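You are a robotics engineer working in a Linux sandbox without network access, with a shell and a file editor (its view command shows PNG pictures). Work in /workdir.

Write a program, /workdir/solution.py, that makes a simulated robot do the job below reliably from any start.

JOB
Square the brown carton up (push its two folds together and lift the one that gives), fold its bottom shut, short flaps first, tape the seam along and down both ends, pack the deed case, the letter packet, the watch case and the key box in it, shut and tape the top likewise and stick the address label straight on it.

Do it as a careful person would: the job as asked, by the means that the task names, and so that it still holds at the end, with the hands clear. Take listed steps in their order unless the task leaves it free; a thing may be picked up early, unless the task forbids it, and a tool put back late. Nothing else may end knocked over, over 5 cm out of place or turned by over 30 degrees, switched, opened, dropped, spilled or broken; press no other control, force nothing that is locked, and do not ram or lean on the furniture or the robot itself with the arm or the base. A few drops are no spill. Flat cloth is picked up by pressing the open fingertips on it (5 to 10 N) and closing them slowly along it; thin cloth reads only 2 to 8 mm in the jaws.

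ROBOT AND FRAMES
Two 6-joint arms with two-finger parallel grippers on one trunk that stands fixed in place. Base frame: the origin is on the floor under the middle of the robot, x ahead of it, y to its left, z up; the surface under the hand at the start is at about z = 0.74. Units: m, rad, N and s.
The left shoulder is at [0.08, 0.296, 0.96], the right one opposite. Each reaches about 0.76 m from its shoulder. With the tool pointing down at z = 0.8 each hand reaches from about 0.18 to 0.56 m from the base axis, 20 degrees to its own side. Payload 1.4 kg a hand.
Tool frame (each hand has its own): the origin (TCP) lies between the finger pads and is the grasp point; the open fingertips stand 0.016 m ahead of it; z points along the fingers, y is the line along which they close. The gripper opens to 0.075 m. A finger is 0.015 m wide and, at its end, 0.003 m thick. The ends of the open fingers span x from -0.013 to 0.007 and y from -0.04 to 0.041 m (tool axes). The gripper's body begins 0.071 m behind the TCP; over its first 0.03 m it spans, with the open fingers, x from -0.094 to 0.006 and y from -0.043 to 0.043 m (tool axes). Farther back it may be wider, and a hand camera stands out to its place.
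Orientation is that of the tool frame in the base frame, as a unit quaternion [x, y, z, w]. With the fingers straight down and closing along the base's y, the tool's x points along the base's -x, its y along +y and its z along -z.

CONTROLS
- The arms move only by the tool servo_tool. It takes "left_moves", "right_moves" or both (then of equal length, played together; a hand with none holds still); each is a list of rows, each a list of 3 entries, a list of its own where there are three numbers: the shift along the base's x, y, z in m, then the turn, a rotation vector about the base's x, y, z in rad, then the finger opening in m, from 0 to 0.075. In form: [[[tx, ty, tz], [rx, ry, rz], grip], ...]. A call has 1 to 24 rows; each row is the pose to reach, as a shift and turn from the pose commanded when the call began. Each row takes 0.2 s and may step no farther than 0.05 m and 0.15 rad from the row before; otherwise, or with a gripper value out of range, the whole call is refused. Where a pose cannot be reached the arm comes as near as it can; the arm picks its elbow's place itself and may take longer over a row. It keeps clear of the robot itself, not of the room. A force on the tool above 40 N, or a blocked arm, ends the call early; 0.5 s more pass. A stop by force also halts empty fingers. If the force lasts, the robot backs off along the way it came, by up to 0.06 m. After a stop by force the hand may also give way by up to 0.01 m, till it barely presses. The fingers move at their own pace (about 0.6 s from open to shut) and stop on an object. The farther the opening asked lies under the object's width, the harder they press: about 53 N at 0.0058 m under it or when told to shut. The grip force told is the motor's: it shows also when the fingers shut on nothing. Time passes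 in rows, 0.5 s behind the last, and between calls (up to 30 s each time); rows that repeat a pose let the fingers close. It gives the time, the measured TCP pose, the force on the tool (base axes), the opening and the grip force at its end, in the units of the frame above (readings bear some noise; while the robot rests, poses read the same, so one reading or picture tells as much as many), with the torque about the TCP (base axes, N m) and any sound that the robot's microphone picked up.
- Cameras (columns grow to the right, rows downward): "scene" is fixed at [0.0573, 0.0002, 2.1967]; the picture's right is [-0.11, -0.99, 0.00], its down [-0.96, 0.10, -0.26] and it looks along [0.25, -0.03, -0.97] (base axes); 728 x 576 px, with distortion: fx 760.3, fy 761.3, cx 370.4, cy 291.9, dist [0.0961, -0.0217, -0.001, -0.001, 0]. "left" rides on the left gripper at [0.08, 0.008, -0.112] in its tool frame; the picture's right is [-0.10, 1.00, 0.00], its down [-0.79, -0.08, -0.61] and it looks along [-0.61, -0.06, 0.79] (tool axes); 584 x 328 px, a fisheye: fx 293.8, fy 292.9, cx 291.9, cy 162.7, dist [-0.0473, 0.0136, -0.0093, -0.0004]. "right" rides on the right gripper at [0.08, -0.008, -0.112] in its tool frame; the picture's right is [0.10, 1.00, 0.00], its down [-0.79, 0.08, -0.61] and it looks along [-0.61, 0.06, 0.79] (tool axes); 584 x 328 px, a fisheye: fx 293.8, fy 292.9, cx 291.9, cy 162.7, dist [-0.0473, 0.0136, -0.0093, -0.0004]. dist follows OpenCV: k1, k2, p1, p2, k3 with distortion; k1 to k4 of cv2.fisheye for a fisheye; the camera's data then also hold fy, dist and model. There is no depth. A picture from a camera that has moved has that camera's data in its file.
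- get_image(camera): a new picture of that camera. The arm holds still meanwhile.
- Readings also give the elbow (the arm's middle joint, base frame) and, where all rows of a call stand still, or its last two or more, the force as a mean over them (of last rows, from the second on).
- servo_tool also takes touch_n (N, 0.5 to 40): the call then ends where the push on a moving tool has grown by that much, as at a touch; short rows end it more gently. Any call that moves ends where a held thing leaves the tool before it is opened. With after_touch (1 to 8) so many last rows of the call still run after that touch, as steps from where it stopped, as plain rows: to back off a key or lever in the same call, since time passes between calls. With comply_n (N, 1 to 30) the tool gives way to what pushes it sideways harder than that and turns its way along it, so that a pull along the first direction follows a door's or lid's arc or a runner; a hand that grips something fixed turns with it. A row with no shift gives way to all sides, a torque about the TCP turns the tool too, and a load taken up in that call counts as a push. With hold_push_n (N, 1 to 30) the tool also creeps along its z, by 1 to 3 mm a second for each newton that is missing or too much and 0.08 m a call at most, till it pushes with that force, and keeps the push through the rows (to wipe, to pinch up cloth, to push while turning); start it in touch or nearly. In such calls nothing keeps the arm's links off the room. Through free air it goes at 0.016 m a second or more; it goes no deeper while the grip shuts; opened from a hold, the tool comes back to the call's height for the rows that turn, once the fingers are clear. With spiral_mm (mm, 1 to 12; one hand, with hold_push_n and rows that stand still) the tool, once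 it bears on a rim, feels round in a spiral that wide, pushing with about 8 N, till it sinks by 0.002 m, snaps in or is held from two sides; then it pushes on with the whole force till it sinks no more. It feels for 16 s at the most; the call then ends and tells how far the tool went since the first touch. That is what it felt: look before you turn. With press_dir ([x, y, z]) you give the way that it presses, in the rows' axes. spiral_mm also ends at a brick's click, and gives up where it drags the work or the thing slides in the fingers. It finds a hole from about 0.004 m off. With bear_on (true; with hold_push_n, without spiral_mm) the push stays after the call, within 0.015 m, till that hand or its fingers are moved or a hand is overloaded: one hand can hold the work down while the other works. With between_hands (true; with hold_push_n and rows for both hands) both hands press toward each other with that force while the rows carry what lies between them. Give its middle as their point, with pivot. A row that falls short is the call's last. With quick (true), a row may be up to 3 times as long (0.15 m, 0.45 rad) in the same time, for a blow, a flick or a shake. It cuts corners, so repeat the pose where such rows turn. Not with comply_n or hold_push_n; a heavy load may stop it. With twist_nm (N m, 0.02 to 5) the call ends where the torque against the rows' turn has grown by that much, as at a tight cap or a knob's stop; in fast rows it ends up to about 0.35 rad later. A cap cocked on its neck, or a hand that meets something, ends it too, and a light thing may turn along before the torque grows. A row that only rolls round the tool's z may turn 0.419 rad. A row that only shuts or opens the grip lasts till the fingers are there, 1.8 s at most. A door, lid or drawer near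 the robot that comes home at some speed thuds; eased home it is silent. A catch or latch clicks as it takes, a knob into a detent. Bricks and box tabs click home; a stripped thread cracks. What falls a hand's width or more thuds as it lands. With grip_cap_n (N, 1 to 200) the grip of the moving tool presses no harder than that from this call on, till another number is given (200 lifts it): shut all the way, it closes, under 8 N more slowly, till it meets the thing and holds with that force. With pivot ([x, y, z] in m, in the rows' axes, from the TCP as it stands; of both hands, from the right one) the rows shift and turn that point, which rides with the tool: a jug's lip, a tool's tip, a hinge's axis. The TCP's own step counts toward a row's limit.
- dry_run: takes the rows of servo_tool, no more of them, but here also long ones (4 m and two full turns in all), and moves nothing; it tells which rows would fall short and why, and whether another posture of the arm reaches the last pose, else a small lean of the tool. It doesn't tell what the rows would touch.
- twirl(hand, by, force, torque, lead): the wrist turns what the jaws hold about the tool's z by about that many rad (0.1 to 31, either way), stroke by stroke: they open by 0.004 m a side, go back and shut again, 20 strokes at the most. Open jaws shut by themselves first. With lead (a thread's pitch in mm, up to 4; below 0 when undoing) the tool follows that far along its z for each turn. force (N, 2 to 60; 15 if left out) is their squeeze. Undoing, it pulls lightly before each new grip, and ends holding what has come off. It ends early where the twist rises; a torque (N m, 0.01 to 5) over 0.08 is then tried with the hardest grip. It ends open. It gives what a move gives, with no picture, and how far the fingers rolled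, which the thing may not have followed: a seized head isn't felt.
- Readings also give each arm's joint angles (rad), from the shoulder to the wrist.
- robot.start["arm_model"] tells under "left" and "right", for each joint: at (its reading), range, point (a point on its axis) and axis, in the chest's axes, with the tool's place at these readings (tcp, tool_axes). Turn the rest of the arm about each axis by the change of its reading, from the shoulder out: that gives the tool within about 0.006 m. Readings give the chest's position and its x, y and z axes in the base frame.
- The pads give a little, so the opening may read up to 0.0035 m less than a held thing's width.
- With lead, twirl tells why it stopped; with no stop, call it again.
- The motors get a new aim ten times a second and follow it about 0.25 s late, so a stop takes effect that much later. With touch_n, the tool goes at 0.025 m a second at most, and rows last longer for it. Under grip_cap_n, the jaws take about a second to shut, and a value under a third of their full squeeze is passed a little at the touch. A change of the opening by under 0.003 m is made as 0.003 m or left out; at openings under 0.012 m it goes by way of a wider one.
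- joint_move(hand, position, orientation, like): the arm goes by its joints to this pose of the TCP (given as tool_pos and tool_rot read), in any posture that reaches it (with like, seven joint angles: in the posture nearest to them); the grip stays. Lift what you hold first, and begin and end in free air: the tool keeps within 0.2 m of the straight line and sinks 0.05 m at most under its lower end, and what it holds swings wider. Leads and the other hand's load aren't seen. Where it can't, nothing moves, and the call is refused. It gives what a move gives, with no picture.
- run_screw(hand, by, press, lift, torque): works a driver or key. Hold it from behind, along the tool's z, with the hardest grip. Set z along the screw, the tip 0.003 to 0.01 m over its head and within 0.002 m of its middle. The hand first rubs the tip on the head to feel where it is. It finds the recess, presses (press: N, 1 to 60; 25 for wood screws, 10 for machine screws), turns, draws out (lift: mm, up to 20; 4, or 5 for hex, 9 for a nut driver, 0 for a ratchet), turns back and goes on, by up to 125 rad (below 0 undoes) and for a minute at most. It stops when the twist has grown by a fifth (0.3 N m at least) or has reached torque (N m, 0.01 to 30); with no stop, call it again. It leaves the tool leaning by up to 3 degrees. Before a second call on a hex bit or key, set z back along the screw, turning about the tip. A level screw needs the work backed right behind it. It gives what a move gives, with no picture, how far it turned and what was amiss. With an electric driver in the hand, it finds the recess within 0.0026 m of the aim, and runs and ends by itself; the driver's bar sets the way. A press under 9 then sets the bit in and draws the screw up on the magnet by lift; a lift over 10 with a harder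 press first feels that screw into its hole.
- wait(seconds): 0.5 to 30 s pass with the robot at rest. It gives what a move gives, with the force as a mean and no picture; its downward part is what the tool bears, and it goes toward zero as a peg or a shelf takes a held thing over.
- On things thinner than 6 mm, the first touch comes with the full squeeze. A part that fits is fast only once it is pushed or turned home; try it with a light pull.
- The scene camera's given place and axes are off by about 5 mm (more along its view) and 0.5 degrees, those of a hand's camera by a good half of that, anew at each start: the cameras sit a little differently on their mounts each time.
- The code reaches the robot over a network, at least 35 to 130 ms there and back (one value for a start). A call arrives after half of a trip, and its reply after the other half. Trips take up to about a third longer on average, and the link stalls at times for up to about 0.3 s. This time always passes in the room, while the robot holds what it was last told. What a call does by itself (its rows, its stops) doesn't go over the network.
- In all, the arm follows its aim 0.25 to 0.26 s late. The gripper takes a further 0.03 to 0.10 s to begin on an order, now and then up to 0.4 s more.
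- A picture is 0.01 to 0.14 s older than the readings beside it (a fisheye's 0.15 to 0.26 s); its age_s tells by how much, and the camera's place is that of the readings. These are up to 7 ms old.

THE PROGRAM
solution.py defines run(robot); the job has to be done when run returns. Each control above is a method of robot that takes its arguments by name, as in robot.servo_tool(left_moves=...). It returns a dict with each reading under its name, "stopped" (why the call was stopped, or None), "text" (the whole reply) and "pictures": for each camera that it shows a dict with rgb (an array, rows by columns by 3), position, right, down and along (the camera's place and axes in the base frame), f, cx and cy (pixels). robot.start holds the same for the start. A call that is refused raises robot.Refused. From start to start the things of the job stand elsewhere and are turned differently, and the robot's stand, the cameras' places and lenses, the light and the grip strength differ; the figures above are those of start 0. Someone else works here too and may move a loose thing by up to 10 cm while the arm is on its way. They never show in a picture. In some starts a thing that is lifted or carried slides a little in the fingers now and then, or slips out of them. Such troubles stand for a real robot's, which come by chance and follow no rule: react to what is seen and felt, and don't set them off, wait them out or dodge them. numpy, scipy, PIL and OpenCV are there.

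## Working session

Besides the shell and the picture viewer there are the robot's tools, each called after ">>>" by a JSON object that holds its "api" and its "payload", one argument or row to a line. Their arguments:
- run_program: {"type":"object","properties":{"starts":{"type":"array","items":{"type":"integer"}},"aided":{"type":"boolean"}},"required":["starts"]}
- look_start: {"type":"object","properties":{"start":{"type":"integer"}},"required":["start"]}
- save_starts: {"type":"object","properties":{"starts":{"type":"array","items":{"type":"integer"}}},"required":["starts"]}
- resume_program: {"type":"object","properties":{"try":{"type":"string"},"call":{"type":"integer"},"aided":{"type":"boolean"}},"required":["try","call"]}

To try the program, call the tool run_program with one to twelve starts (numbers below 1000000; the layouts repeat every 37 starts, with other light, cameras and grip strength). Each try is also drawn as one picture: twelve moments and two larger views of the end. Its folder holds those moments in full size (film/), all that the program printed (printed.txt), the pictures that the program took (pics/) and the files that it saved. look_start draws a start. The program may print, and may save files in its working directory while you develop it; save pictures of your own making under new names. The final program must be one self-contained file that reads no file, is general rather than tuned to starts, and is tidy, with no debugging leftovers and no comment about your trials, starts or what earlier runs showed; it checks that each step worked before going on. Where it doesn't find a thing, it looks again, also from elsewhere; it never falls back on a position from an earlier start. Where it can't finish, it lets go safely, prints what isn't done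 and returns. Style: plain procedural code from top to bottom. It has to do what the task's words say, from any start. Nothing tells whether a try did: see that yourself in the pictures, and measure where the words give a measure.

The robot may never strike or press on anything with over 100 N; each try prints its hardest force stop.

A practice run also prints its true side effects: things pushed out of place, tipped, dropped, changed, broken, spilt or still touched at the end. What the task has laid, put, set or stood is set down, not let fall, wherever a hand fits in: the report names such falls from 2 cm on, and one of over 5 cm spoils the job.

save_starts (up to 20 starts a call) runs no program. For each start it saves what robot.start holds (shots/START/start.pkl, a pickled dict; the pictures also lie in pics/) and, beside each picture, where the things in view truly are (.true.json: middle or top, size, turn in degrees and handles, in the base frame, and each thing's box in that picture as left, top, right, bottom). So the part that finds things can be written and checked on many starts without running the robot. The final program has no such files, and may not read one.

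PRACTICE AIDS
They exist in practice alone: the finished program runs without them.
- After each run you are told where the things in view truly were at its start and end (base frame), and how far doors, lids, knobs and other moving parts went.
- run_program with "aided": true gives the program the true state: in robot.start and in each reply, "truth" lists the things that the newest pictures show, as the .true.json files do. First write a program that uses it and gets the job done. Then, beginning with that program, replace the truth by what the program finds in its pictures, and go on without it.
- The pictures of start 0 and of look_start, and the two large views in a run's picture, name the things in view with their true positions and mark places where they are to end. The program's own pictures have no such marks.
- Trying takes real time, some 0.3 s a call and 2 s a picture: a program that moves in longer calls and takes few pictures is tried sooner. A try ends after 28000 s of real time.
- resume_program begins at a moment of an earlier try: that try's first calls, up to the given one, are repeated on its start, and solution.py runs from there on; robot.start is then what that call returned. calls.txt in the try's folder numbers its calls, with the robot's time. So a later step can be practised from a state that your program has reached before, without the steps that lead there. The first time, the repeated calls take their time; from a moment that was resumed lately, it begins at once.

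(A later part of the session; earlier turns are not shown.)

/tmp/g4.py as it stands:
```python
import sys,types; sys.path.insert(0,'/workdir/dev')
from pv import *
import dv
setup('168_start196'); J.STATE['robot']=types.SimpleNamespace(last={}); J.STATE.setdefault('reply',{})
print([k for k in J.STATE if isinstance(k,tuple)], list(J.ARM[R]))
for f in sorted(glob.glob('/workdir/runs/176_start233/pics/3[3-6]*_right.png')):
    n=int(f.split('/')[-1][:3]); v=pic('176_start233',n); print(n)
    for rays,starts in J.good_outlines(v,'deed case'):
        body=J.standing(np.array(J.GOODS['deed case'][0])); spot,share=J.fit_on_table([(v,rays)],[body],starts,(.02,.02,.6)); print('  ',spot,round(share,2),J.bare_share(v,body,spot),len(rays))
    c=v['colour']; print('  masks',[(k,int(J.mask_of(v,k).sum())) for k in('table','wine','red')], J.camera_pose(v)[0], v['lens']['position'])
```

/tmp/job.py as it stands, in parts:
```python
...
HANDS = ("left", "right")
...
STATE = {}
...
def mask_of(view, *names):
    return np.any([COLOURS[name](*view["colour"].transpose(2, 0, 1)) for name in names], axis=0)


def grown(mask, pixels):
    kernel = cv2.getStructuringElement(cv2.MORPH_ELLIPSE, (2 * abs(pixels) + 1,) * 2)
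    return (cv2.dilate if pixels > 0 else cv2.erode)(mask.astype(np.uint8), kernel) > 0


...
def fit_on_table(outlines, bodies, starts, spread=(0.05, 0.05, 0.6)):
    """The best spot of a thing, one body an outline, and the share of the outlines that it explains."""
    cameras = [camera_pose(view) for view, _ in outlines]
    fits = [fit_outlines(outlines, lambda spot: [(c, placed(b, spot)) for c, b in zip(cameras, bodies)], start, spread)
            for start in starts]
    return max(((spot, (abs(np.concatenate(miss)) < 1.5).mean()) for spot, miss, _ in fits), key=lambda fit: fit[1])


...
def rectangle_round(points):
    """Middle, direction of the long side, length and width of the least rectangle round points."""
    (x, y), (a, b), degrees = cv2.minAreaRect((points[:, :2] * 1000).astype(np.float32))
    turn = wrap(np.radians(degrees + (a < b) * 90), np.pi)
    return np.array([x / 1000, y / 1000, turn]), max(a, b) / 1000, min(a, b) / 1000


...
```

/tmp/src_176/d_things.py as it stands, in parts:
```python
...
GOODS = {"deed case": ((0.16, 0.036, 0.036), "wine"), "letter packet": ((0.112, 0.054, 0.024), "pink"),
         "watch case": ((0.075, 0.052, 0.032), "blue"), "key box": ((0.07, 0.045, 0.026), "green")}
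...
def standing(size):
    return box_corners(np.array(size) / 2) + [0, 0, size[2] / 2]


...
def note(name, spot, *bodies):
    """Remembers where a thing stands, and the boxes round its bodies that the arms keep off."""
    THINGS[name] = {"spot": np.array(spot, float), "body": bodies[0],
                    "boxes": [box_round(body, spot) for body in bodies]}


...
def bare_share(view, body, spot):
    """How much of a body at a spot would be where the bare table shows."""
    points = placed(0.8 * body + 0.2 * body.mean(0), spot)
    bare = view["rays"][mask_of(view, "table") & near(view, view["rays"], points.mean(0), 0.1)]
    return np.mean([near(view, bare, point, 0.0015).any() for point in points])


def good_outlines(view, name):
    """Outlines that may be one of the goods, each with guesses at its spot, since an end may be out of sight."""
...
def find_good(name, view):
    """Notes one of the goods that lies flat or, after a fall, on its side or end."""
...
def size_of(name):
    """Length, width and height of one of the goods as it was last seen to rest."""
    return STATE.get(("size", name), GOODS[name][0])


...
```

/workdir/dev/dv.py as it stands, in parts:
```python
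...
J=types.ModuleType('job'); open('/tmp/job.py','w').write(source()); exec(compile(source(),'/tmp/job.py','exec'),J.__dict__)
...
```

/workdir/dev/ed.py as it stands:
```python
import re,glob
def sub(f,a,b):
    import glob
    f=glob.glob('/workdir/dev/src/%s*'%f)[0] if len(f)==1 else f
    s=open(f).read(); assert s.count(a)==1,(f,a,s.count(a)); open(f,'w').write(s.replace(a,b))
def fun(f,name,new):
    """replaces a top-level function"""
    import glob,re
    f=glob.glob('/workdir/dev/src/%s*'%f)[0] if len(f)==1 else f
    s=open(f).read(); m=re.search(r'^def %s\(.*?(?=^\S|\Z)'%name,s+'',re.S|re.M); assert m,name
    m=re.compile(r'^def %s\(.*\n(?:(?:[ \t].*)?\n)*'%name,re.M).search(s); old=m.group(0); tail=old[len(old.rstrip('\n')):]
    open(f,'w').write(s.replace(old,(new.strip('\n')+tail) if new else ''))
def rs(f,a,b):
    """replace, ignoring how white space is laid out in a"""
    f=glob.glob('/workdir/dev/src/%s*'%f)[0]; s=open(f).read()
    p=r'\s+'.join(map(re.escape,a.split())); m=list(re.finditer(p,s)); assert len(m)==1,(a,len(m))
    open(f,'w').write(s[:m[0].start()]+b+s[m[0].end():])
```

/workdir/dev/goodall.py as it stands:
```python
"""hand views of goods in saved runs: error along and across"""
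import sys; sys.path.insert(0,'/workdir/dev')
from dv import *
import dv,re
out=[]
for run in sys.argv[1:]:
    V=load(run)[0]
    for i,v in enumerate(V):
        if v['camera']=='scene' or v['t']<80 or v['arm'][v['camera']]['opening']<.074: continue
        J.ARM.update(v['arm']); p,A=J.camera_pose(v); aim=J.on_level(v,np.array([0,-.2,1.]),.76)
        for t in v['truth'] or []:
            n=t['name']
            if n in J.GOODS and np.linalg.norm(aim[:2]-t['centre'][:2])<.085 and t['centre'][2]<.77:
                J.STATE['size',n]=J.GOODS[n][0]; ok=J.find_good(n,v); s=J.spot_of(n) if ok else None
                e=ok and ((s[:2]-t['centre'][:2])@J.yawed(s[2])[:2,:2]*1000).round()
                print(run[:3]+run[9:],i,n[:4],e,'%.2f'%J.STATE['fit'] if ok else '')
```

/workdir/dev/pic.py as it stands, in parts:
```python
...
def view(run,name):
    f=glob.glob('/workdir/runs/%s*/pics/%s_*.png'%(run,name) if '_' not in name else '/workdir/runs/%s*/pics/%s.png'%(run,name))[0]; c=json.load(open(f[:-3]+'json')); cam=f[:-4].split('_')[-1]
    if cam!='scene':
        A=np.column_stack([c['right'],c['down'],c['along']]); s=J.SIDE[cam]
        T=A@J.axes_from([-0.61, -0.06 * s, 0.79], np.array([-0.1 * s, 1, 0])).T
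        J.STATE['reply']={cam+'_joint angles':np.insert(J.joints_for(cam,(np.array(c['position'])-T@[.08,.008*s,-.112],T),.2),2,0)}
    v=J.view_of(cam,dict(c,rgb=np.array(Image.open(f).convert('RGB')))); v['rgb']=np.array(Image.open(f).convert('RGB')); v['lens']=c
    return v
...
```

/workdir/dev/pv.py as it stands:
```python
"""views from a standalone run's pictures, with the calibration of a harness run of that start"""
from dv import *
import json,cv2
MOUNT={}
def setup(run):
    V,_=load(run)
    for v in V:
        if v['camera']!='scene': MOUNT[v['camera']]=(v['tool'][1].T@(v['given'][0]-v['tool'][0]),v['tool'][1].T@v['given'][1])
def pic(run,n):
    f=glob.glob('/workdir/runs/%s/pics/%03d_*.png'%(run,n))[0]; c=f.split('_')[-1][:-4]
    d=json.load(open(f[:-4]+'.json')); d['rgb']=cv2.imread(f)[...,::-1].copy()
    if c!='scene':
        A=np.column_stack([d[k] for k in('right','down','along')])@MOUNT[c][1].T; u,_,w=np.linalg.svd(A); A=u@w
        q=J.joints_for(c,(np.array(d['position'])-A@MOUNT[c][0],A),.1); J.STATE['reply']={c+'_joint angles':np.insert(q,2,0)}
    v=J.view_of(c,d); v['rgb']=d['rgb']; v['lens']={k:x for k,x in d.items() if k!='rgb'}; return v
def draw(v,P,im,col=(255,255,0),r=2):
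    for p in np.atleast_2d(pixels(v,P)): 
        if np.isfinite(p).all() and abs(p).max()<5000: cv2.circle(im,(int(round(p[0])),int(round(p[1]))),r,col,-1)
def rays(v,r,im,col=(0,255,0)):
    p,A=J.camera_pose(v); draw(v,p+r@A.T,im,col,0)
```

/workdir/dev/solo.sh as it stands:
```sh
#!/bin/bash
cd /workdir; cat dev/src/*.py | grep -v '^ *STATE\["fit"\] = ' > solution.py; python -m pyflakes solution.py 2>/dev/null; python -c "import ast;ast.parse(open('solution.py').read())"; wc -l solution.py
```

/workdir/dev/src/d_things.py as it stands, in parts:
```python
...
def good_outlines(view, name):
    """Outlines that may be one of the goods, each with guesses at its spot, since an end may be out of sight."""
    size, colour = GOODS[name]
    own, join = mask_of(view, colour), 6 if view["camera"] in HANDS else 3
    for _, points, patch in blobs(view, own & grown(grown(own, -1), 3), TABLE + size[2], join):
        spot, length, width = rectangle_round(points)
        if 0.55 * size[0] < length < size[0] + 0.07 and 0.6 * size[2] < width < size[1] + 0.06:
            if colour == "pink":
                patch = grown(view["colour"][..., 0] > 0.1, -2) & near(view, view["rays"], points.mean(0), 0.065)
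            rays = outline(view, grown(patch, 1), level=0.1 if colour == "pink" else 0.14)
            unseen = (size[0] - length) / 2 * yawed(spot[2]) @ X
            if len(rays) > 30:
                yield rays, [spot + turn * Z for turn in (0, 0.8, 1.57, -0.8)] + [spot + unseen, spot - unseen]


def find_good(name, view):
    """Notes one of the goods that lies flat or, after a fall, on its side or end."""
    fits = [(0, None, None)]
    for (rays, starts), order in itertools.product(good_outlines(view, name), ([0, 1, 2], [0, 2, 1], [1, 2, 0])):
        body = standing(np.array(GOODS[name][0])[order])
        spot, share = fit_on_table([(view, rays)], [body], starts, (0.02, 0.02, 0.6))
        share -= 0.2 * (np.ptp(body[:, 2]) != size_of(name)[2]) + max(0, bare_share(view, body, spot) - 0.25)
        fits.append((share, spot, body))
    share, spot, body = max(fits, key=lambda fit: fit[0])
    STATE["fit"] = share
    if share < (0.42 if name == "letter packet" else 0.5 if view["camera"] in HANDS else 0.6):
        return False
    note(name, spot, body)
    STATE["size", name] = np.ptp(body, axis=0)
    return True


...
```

```bash
cd /workdir; sed -i "s/^print(\[k for k.*/J.STATE['table'].clear(); [pic('176_start233',int(f.split('\/')[-1][:3])) for f in sorted(glob.glob('\/workdir\/runs\/176_start233\/pics\/*_right.png'))[:5]]/" /tmp/g4.py; cat >> /tmp/g4.py <<'EOF'
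    im=v['rgb'].copy(); im[J.mask_of(v,'wine')]=(0,255,255); IM=globals().get('IM',[])+[im]
cv2.imwrite('/workdir/v/a.png',np.vstack([np.hstack(IM[:2]),np.hstack(IM[2:4])])[...,::-1])
EOF
python3 /tmp/g4.py | tail -14
```

```text
332
   [ 0.559 -0.425  0.98 ] 0.91 0.0 443
  masks [('table', 72783), ('wine', 6930), ('red', 1966)] [ 0.47  -0.557  0.962] [0.4653, -0.5529, 0.9688]
347
   [ 0.58  -0.5    0.976] 0.92 0.0 452
   [ 0.423 -0.508  1.222] 1.0 0.0 48
  masks [('table', 71374), ('wine', 5587), ('red', 4679)] [ 0.463 -0.611  0.962] [0.4578, -0.6056, 0.9668]
358
   [ 0.583 -0.502  0.988] 0.96 0.0 375
  masks [('table', 36641), ('wine', 5087), ('red', 8226)] [ 0.442 -0.348  0.96 ] [0.4475, -0.3432, 0.9615]
369
   [ 0.579 -0.502  0.973] 0.91 0.0 464
   [ 0.422 -0.51   1.214] 1.0 0.0 64
  masks [('table', 72003), ('wine', 5537), ('red', 4573)] [ 0.466 -0.613  0.963] [0.4612, -0.6076, 0.9676]
```

View /workdir/v/a.png

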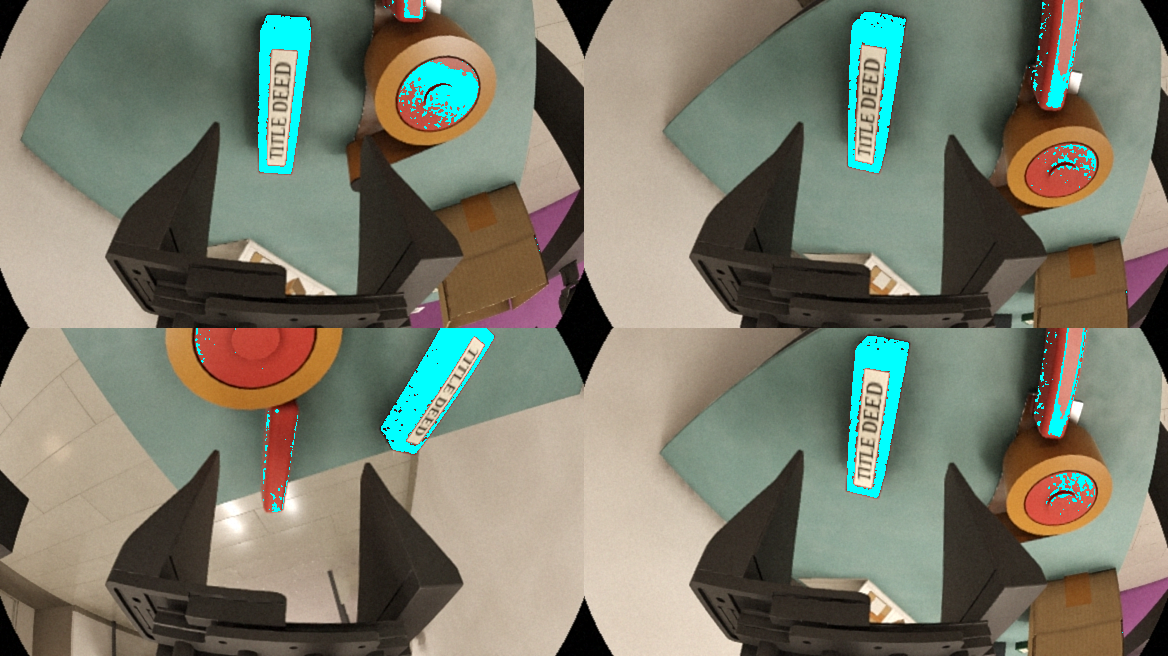

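```bash
cd /workdir; R="$(ls runs | grep -E '^16[1-8]_start' | while read r; do [ -f runs/$r/log.txt ] && echo $r; done | tail -12 | tr '\n' ' ')"; echo $R; (timeout 250 python3 dev/goodall.py $R > /tmp/ga_old.txt 2>&1 &) ; sleep 3; cat > /tmp/e5.py <<'EOF'
import sys; sys.path.insert(0,'/workdir/dev')
from ed import *
sub('d','''    fits = [(0, None, None)]
    for (rays, starts), order''','''    fits = [(0, 0, None, None)]
    for (rays, starts), order''')
sub('d','''        fits.append((share, spot, body))
    share, spot, body = max(''','''        fits.append((share * len(rays) / (len(rays) + 25), share, spot, body))
    _, share, spot, body = max(''')
sub('d','''        spot, length, width = rectangle_round(points)
        if 0.55 * size[0] < length < size[0] + 0.07 and 0.6 * size[2] < width < size[1] + 0.06:
''','''        spot, length, width = rectangle_round(points)
        guns_red = colour == "wine" and mask_of(view, "red")[grown(patch, 2)].sum() > own[patch].sum()
        if 0.55 * size[0] < length < size[0] + 0.07 and 0.6 * size[2] < width < size[1] + 0.06 and not guns_red:
''')
EOF
python3 /tmp/e5.py; python3 /tmp/g4.py | grep -v masks; timeout 250 python3 dev/goodall.py $R > /tmp/ga_new.txt 2>&1; sleep 2; wc -l /tmp/ga_*.txt; diff /tmp/ga_old.txt /tmp/ga_new.txt | head -20; python3 dev/at.py 176_start237 547 860 7 0.33 scene
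```

```text
163_start190 163_start193 163_start195 163_start196 164_start193 165_start193 166_start193 167_start193 168_start189 168_start190 168_start191 168_start196
332
   [ 0.559 -0.425  0.98 ] 0.91 0.0 443
347
   [ 0.58  -0.5    0.976] 0.92 0.0 452
   [ 0.423 -0.508  1.222] 1.0 0.0 48
358
   [ 0.583 -0.502  0.988] 0.96 0.0 375
369
   [ 0.579 -0.502  0.973] 0.91 0.0 464
   [ 0.422 -0.51   1.214] 1.0 0.0 64
 15 /tmp/ga_new.txt
 15 /tmp/ga_old.txt
 30 total
230 230
341_scene 558 | 348_scene 565 | 353_scene 573 | 360_scene 581 | 366_scene 590 | 373_scene 597 | 378_scene 609 | 389_scene 627 | 400_scene 645 | 411_scene 663 | 422_scene 681 | 433_scene 699 | 448_scene 724 | 459_scene 741 | 470_scene 759 | 486_scene 792 | 501_scene 814 | 502_scene 814 | 503_scene 814 | 
```

View /workdir/v/a.png

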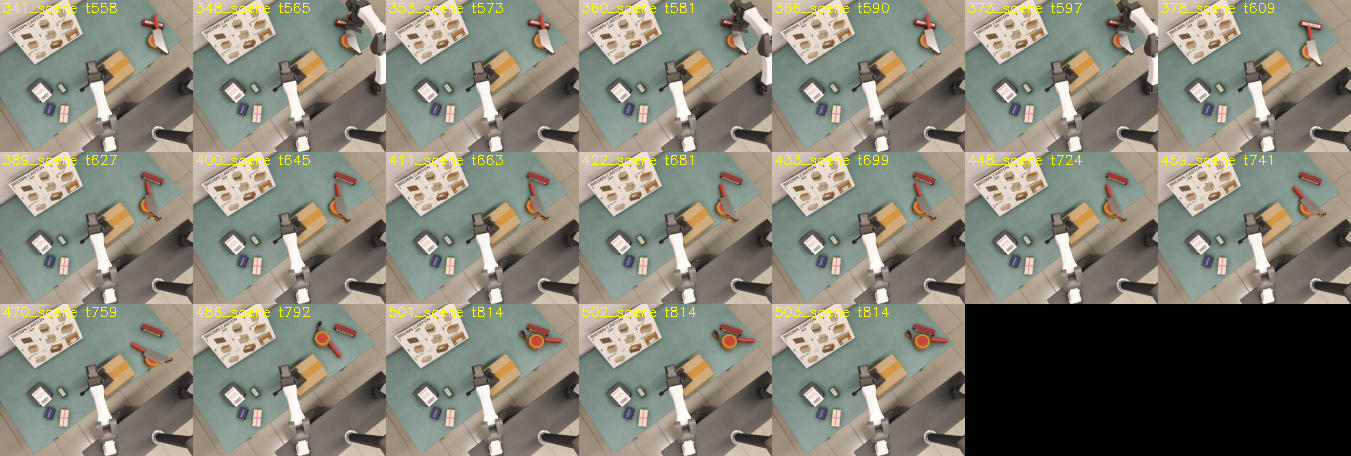

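```bash
cd /workdir; cp /tmp/src_176/d_things.py dev/src/d_things.py; cat > /tmp/e6.py <<'EOF'
import sys; sys.path.insert(0,'/workdir/dev')
from ed import *
fun('d','find_good','''def find_good(name, view):
    """Notes one of the goods that lies flat or, after a fall, on its side or end. A scrap of outline fits
    anything, so it counts for less than a whole one."""
    fits = []
    for (rays, starts), order in itertools.product(good_outlines(view, name), ([0, 1, 2], [0, 2, 1], [1, 2, 0])):
        body = standing(np.array(GOODS[name][0])[order])
        spot, share = fit_on_table([(view, rays)], [body], starts, (0.02, 0.02, 0.6))
        share -= 0.2 * (np.ptp(body[:, 2]) != size_of(name)[2]) + max(0, bare_share(view, body, spot) - 0.25)
        STATE["fit"] = share
        if share >= (0.42 if name == "letter packet" else 0.5 if view["camera"] in HANDS else 0.6):
            fits.append((share * len(rays) / (len(rays) + 60), spot, body))
    if fits:
        _, spot, body = max(fits, key=lambda fit: fit[0])
        note(name, spot, body)
        STATE["size", name] = np.ptp(body, axis=0)
    return bool(fits)
''')
EOF
python3 /tmp/e6.py; cat > /tmp/multi.py <<'EOF'
# all passing candidates for the deed case in right-hand pictures of standalone runs
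import sys,types; sys.path.insert(0,'/workdir/dev')
from pv import *
setup('168_start196'); J.STATE['robot']=types.SimpleNamespace(last={}); J.STATE.setdefault('reply',{}); J.STATE['table edges']=np.array([[.15,-.85],[1.,.85]])
body=J.standing(np.array(J.GOODS['deed case'][0])); N=0
for run in sys.argv[1:]:
    J.STATE['table'].clear()
    for f in sorted(glob.glob('/workdir/runs/%s/pics/*_right.png'%run)):
        n=int(f.split('/')[-1].split('_')[0])
        try: v=pic(run,n)
        except Exception: continue
        c=[]
        for rays,starts in J.good_outlines(v,'deed case'):
            spot,share=J.fit_on_table([(v,rays)],[body],starts,(.02,.02,.6)); share-=max(0,J.bare_share(v,body,spot)-.25)
            if share>=.5: c.append((spot[:2].round(2).tolist(),round(float(share),2),len(rays),round(share*len(rays)/(len(rays)+60),2)))
        N+=bool(c)
        if len(c)>1: print(run,n,*['%s %.2f n%d ->%.2f |'%x for x in c],flush=True)
print(N)
EOF
(timeout 150 python3 /tmp/multi.py $(ls runs | grep '^176_') > /tmp/mu1.txt 2>&1 & timeout 150 python3 /tmp/multi.py 169_start202 $(ls runs | grep '^175_') > /tmp/mu2.txt 2>&1; wait); cat /tmp/mu1.txt /tmp/mu2.txt | cut -c1-150
```

```text
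176_start233 347 [0.58, -0.5] 0.92 n453 ->0.81 | [0.42, -0.51] 1.00 n49 ->0.45 |
176_start233 369 [0.58, -0.5] 0.91 n464 ->0.81 | [0.42, -0.51] 1.00 n64 ->0.52 |
176_start233 391 [0.58, -0.5] 0.91 n468 ->0.81 | [0.42, -0.51] 1.00 n65 ->0.52 |
176_start235 202 [0.49, -0.55] 0.78 n442 ->0.69 | [0.26, -0.57] 0.61 n134 ->0.42 |
176_start239 218 [0.24, -0.49] 1.00 n222 ->0.79 | [0.27, -0.66] 0.54 n179 ->0.40 |
114
175_start218 254 [0.3, -0.5] 0.94 n200 ->0.72 | [0.32, -0.64] 0.63 n60 ->0.32 |
175_start229 94 [0.49, -0.4] 0.59 n486 ->0.52 | [0.53, -0.26] 0.67 n78 ->0.38 |
102
```

```bash
cd /workdir && python3 dev/wrapl.py; dev/solo.sh; diff /tmp/solution_176.py solution.py; grep -c 'STATE\["fit"\]' solution.py; python3 -m py_compile solution.py && echo ok; wc -l solution.py
```

```text
2390 solution.py
857,858c857,859
<     """Notes one of the goods that lies flat or, after a fall, on its side or end."""
<     fits = [(0, None, None)]
---
>     """Notes one of the goods that lies flat or, after a fall, on its side or end. A scrap of outline fits
>     anything, so it counts for less than a whole one."""
>     fits = []
863,869c864,870
<         fits.append((share, spot, body))
<     share, spot, body = max(fits, key=lambda fit: fit[0])
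<     if share < (0.42 if name == "letter packet" else 0.5 if view["camera"] in HANDS else 0.6):
<         return False
<     note(name, spot, body)
<     STATE["size", name] = np.ptp(body, axis=0)
<     return True
---
>         if share >= (0.42 if name == "letter packet" else 0.5 if view["camera"] in HANDS else 0.6):
>             fits.append((share * len(rays) / (len(rays) + 60), spot, body))
>     if fits:
>         _, spot, body = max(fits, key=lambda fit: fit[0])
>         note(name, spot, body)
>         STATE["size", name] = np.ptp(body, axis=0)
>     return bool(fits)
0
ok
2390 solution.py
```

```bash
cd /workdir && sed -n 850,875p solution.py; cp solution.py /tmp/solution_177.py; rm -rf /tmp/src_177; cp -r dev/src /tmp/src_177; ls runs | grep '^176_' 
```

```text
            rays = outline(view, grown(patch, 1), level=0.1 if colour == "pink" else 0.14)
            unseen = (size[0] - length) / 2 * yawed(spot[2]) @ X
            if len(rays) > 30:
                yield rays, [spot + turn * Z for turn in (0, 0.8, 1.57, -0.8)] + [spot + unseen, spot - unseen]


def find_good(name, view):
    """Notes one of the goods that lies flat or, after a fall, on its side or end. A scrap of outline fits
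    anything, so it counts for less than a whole one."""
    fits = []
    for (rays, starts), order in itertools.product(good_outlines(view, name), ([0, 1, 2], [0, 2, 1], [1, 2, 0])):
        body = standing(np.array(GOODS[name][0])[order])
        spot, share = fit_on_table([(view, rays)], [body], starts, (0.02, 0.02, 0.6))
        share -= 0.2 * (np.ptp(body[:, 2]) != size_of(name)[2]) + max(0, bare_share(view, body, spot) - 0.25)
        if share >= (0.42 if name == "letter packet" else 0.5 if view["camera"] in HANDS else 0.6):
            fits.append((share * len(rays) / (len(rays) + 60), spot, body))
    if fits:
        _, spot, body = max(fits, key=lambda fit: fit[0])
        note(name, spot, body)
        STATE["size", name] = np.ptp(body, axis=0)
    return bool(fits)


def size_of(name):
    """Length, width and height of one of the goods as it was last seen to rest."""
    return STATE.get(("size", name), GOODS[name][0])
176_start220
176_start226
176_start230
176_start231
176_start232
176_start233
176_start234
176_start235
176_start236
176_start237
176_start238
176_start239
```

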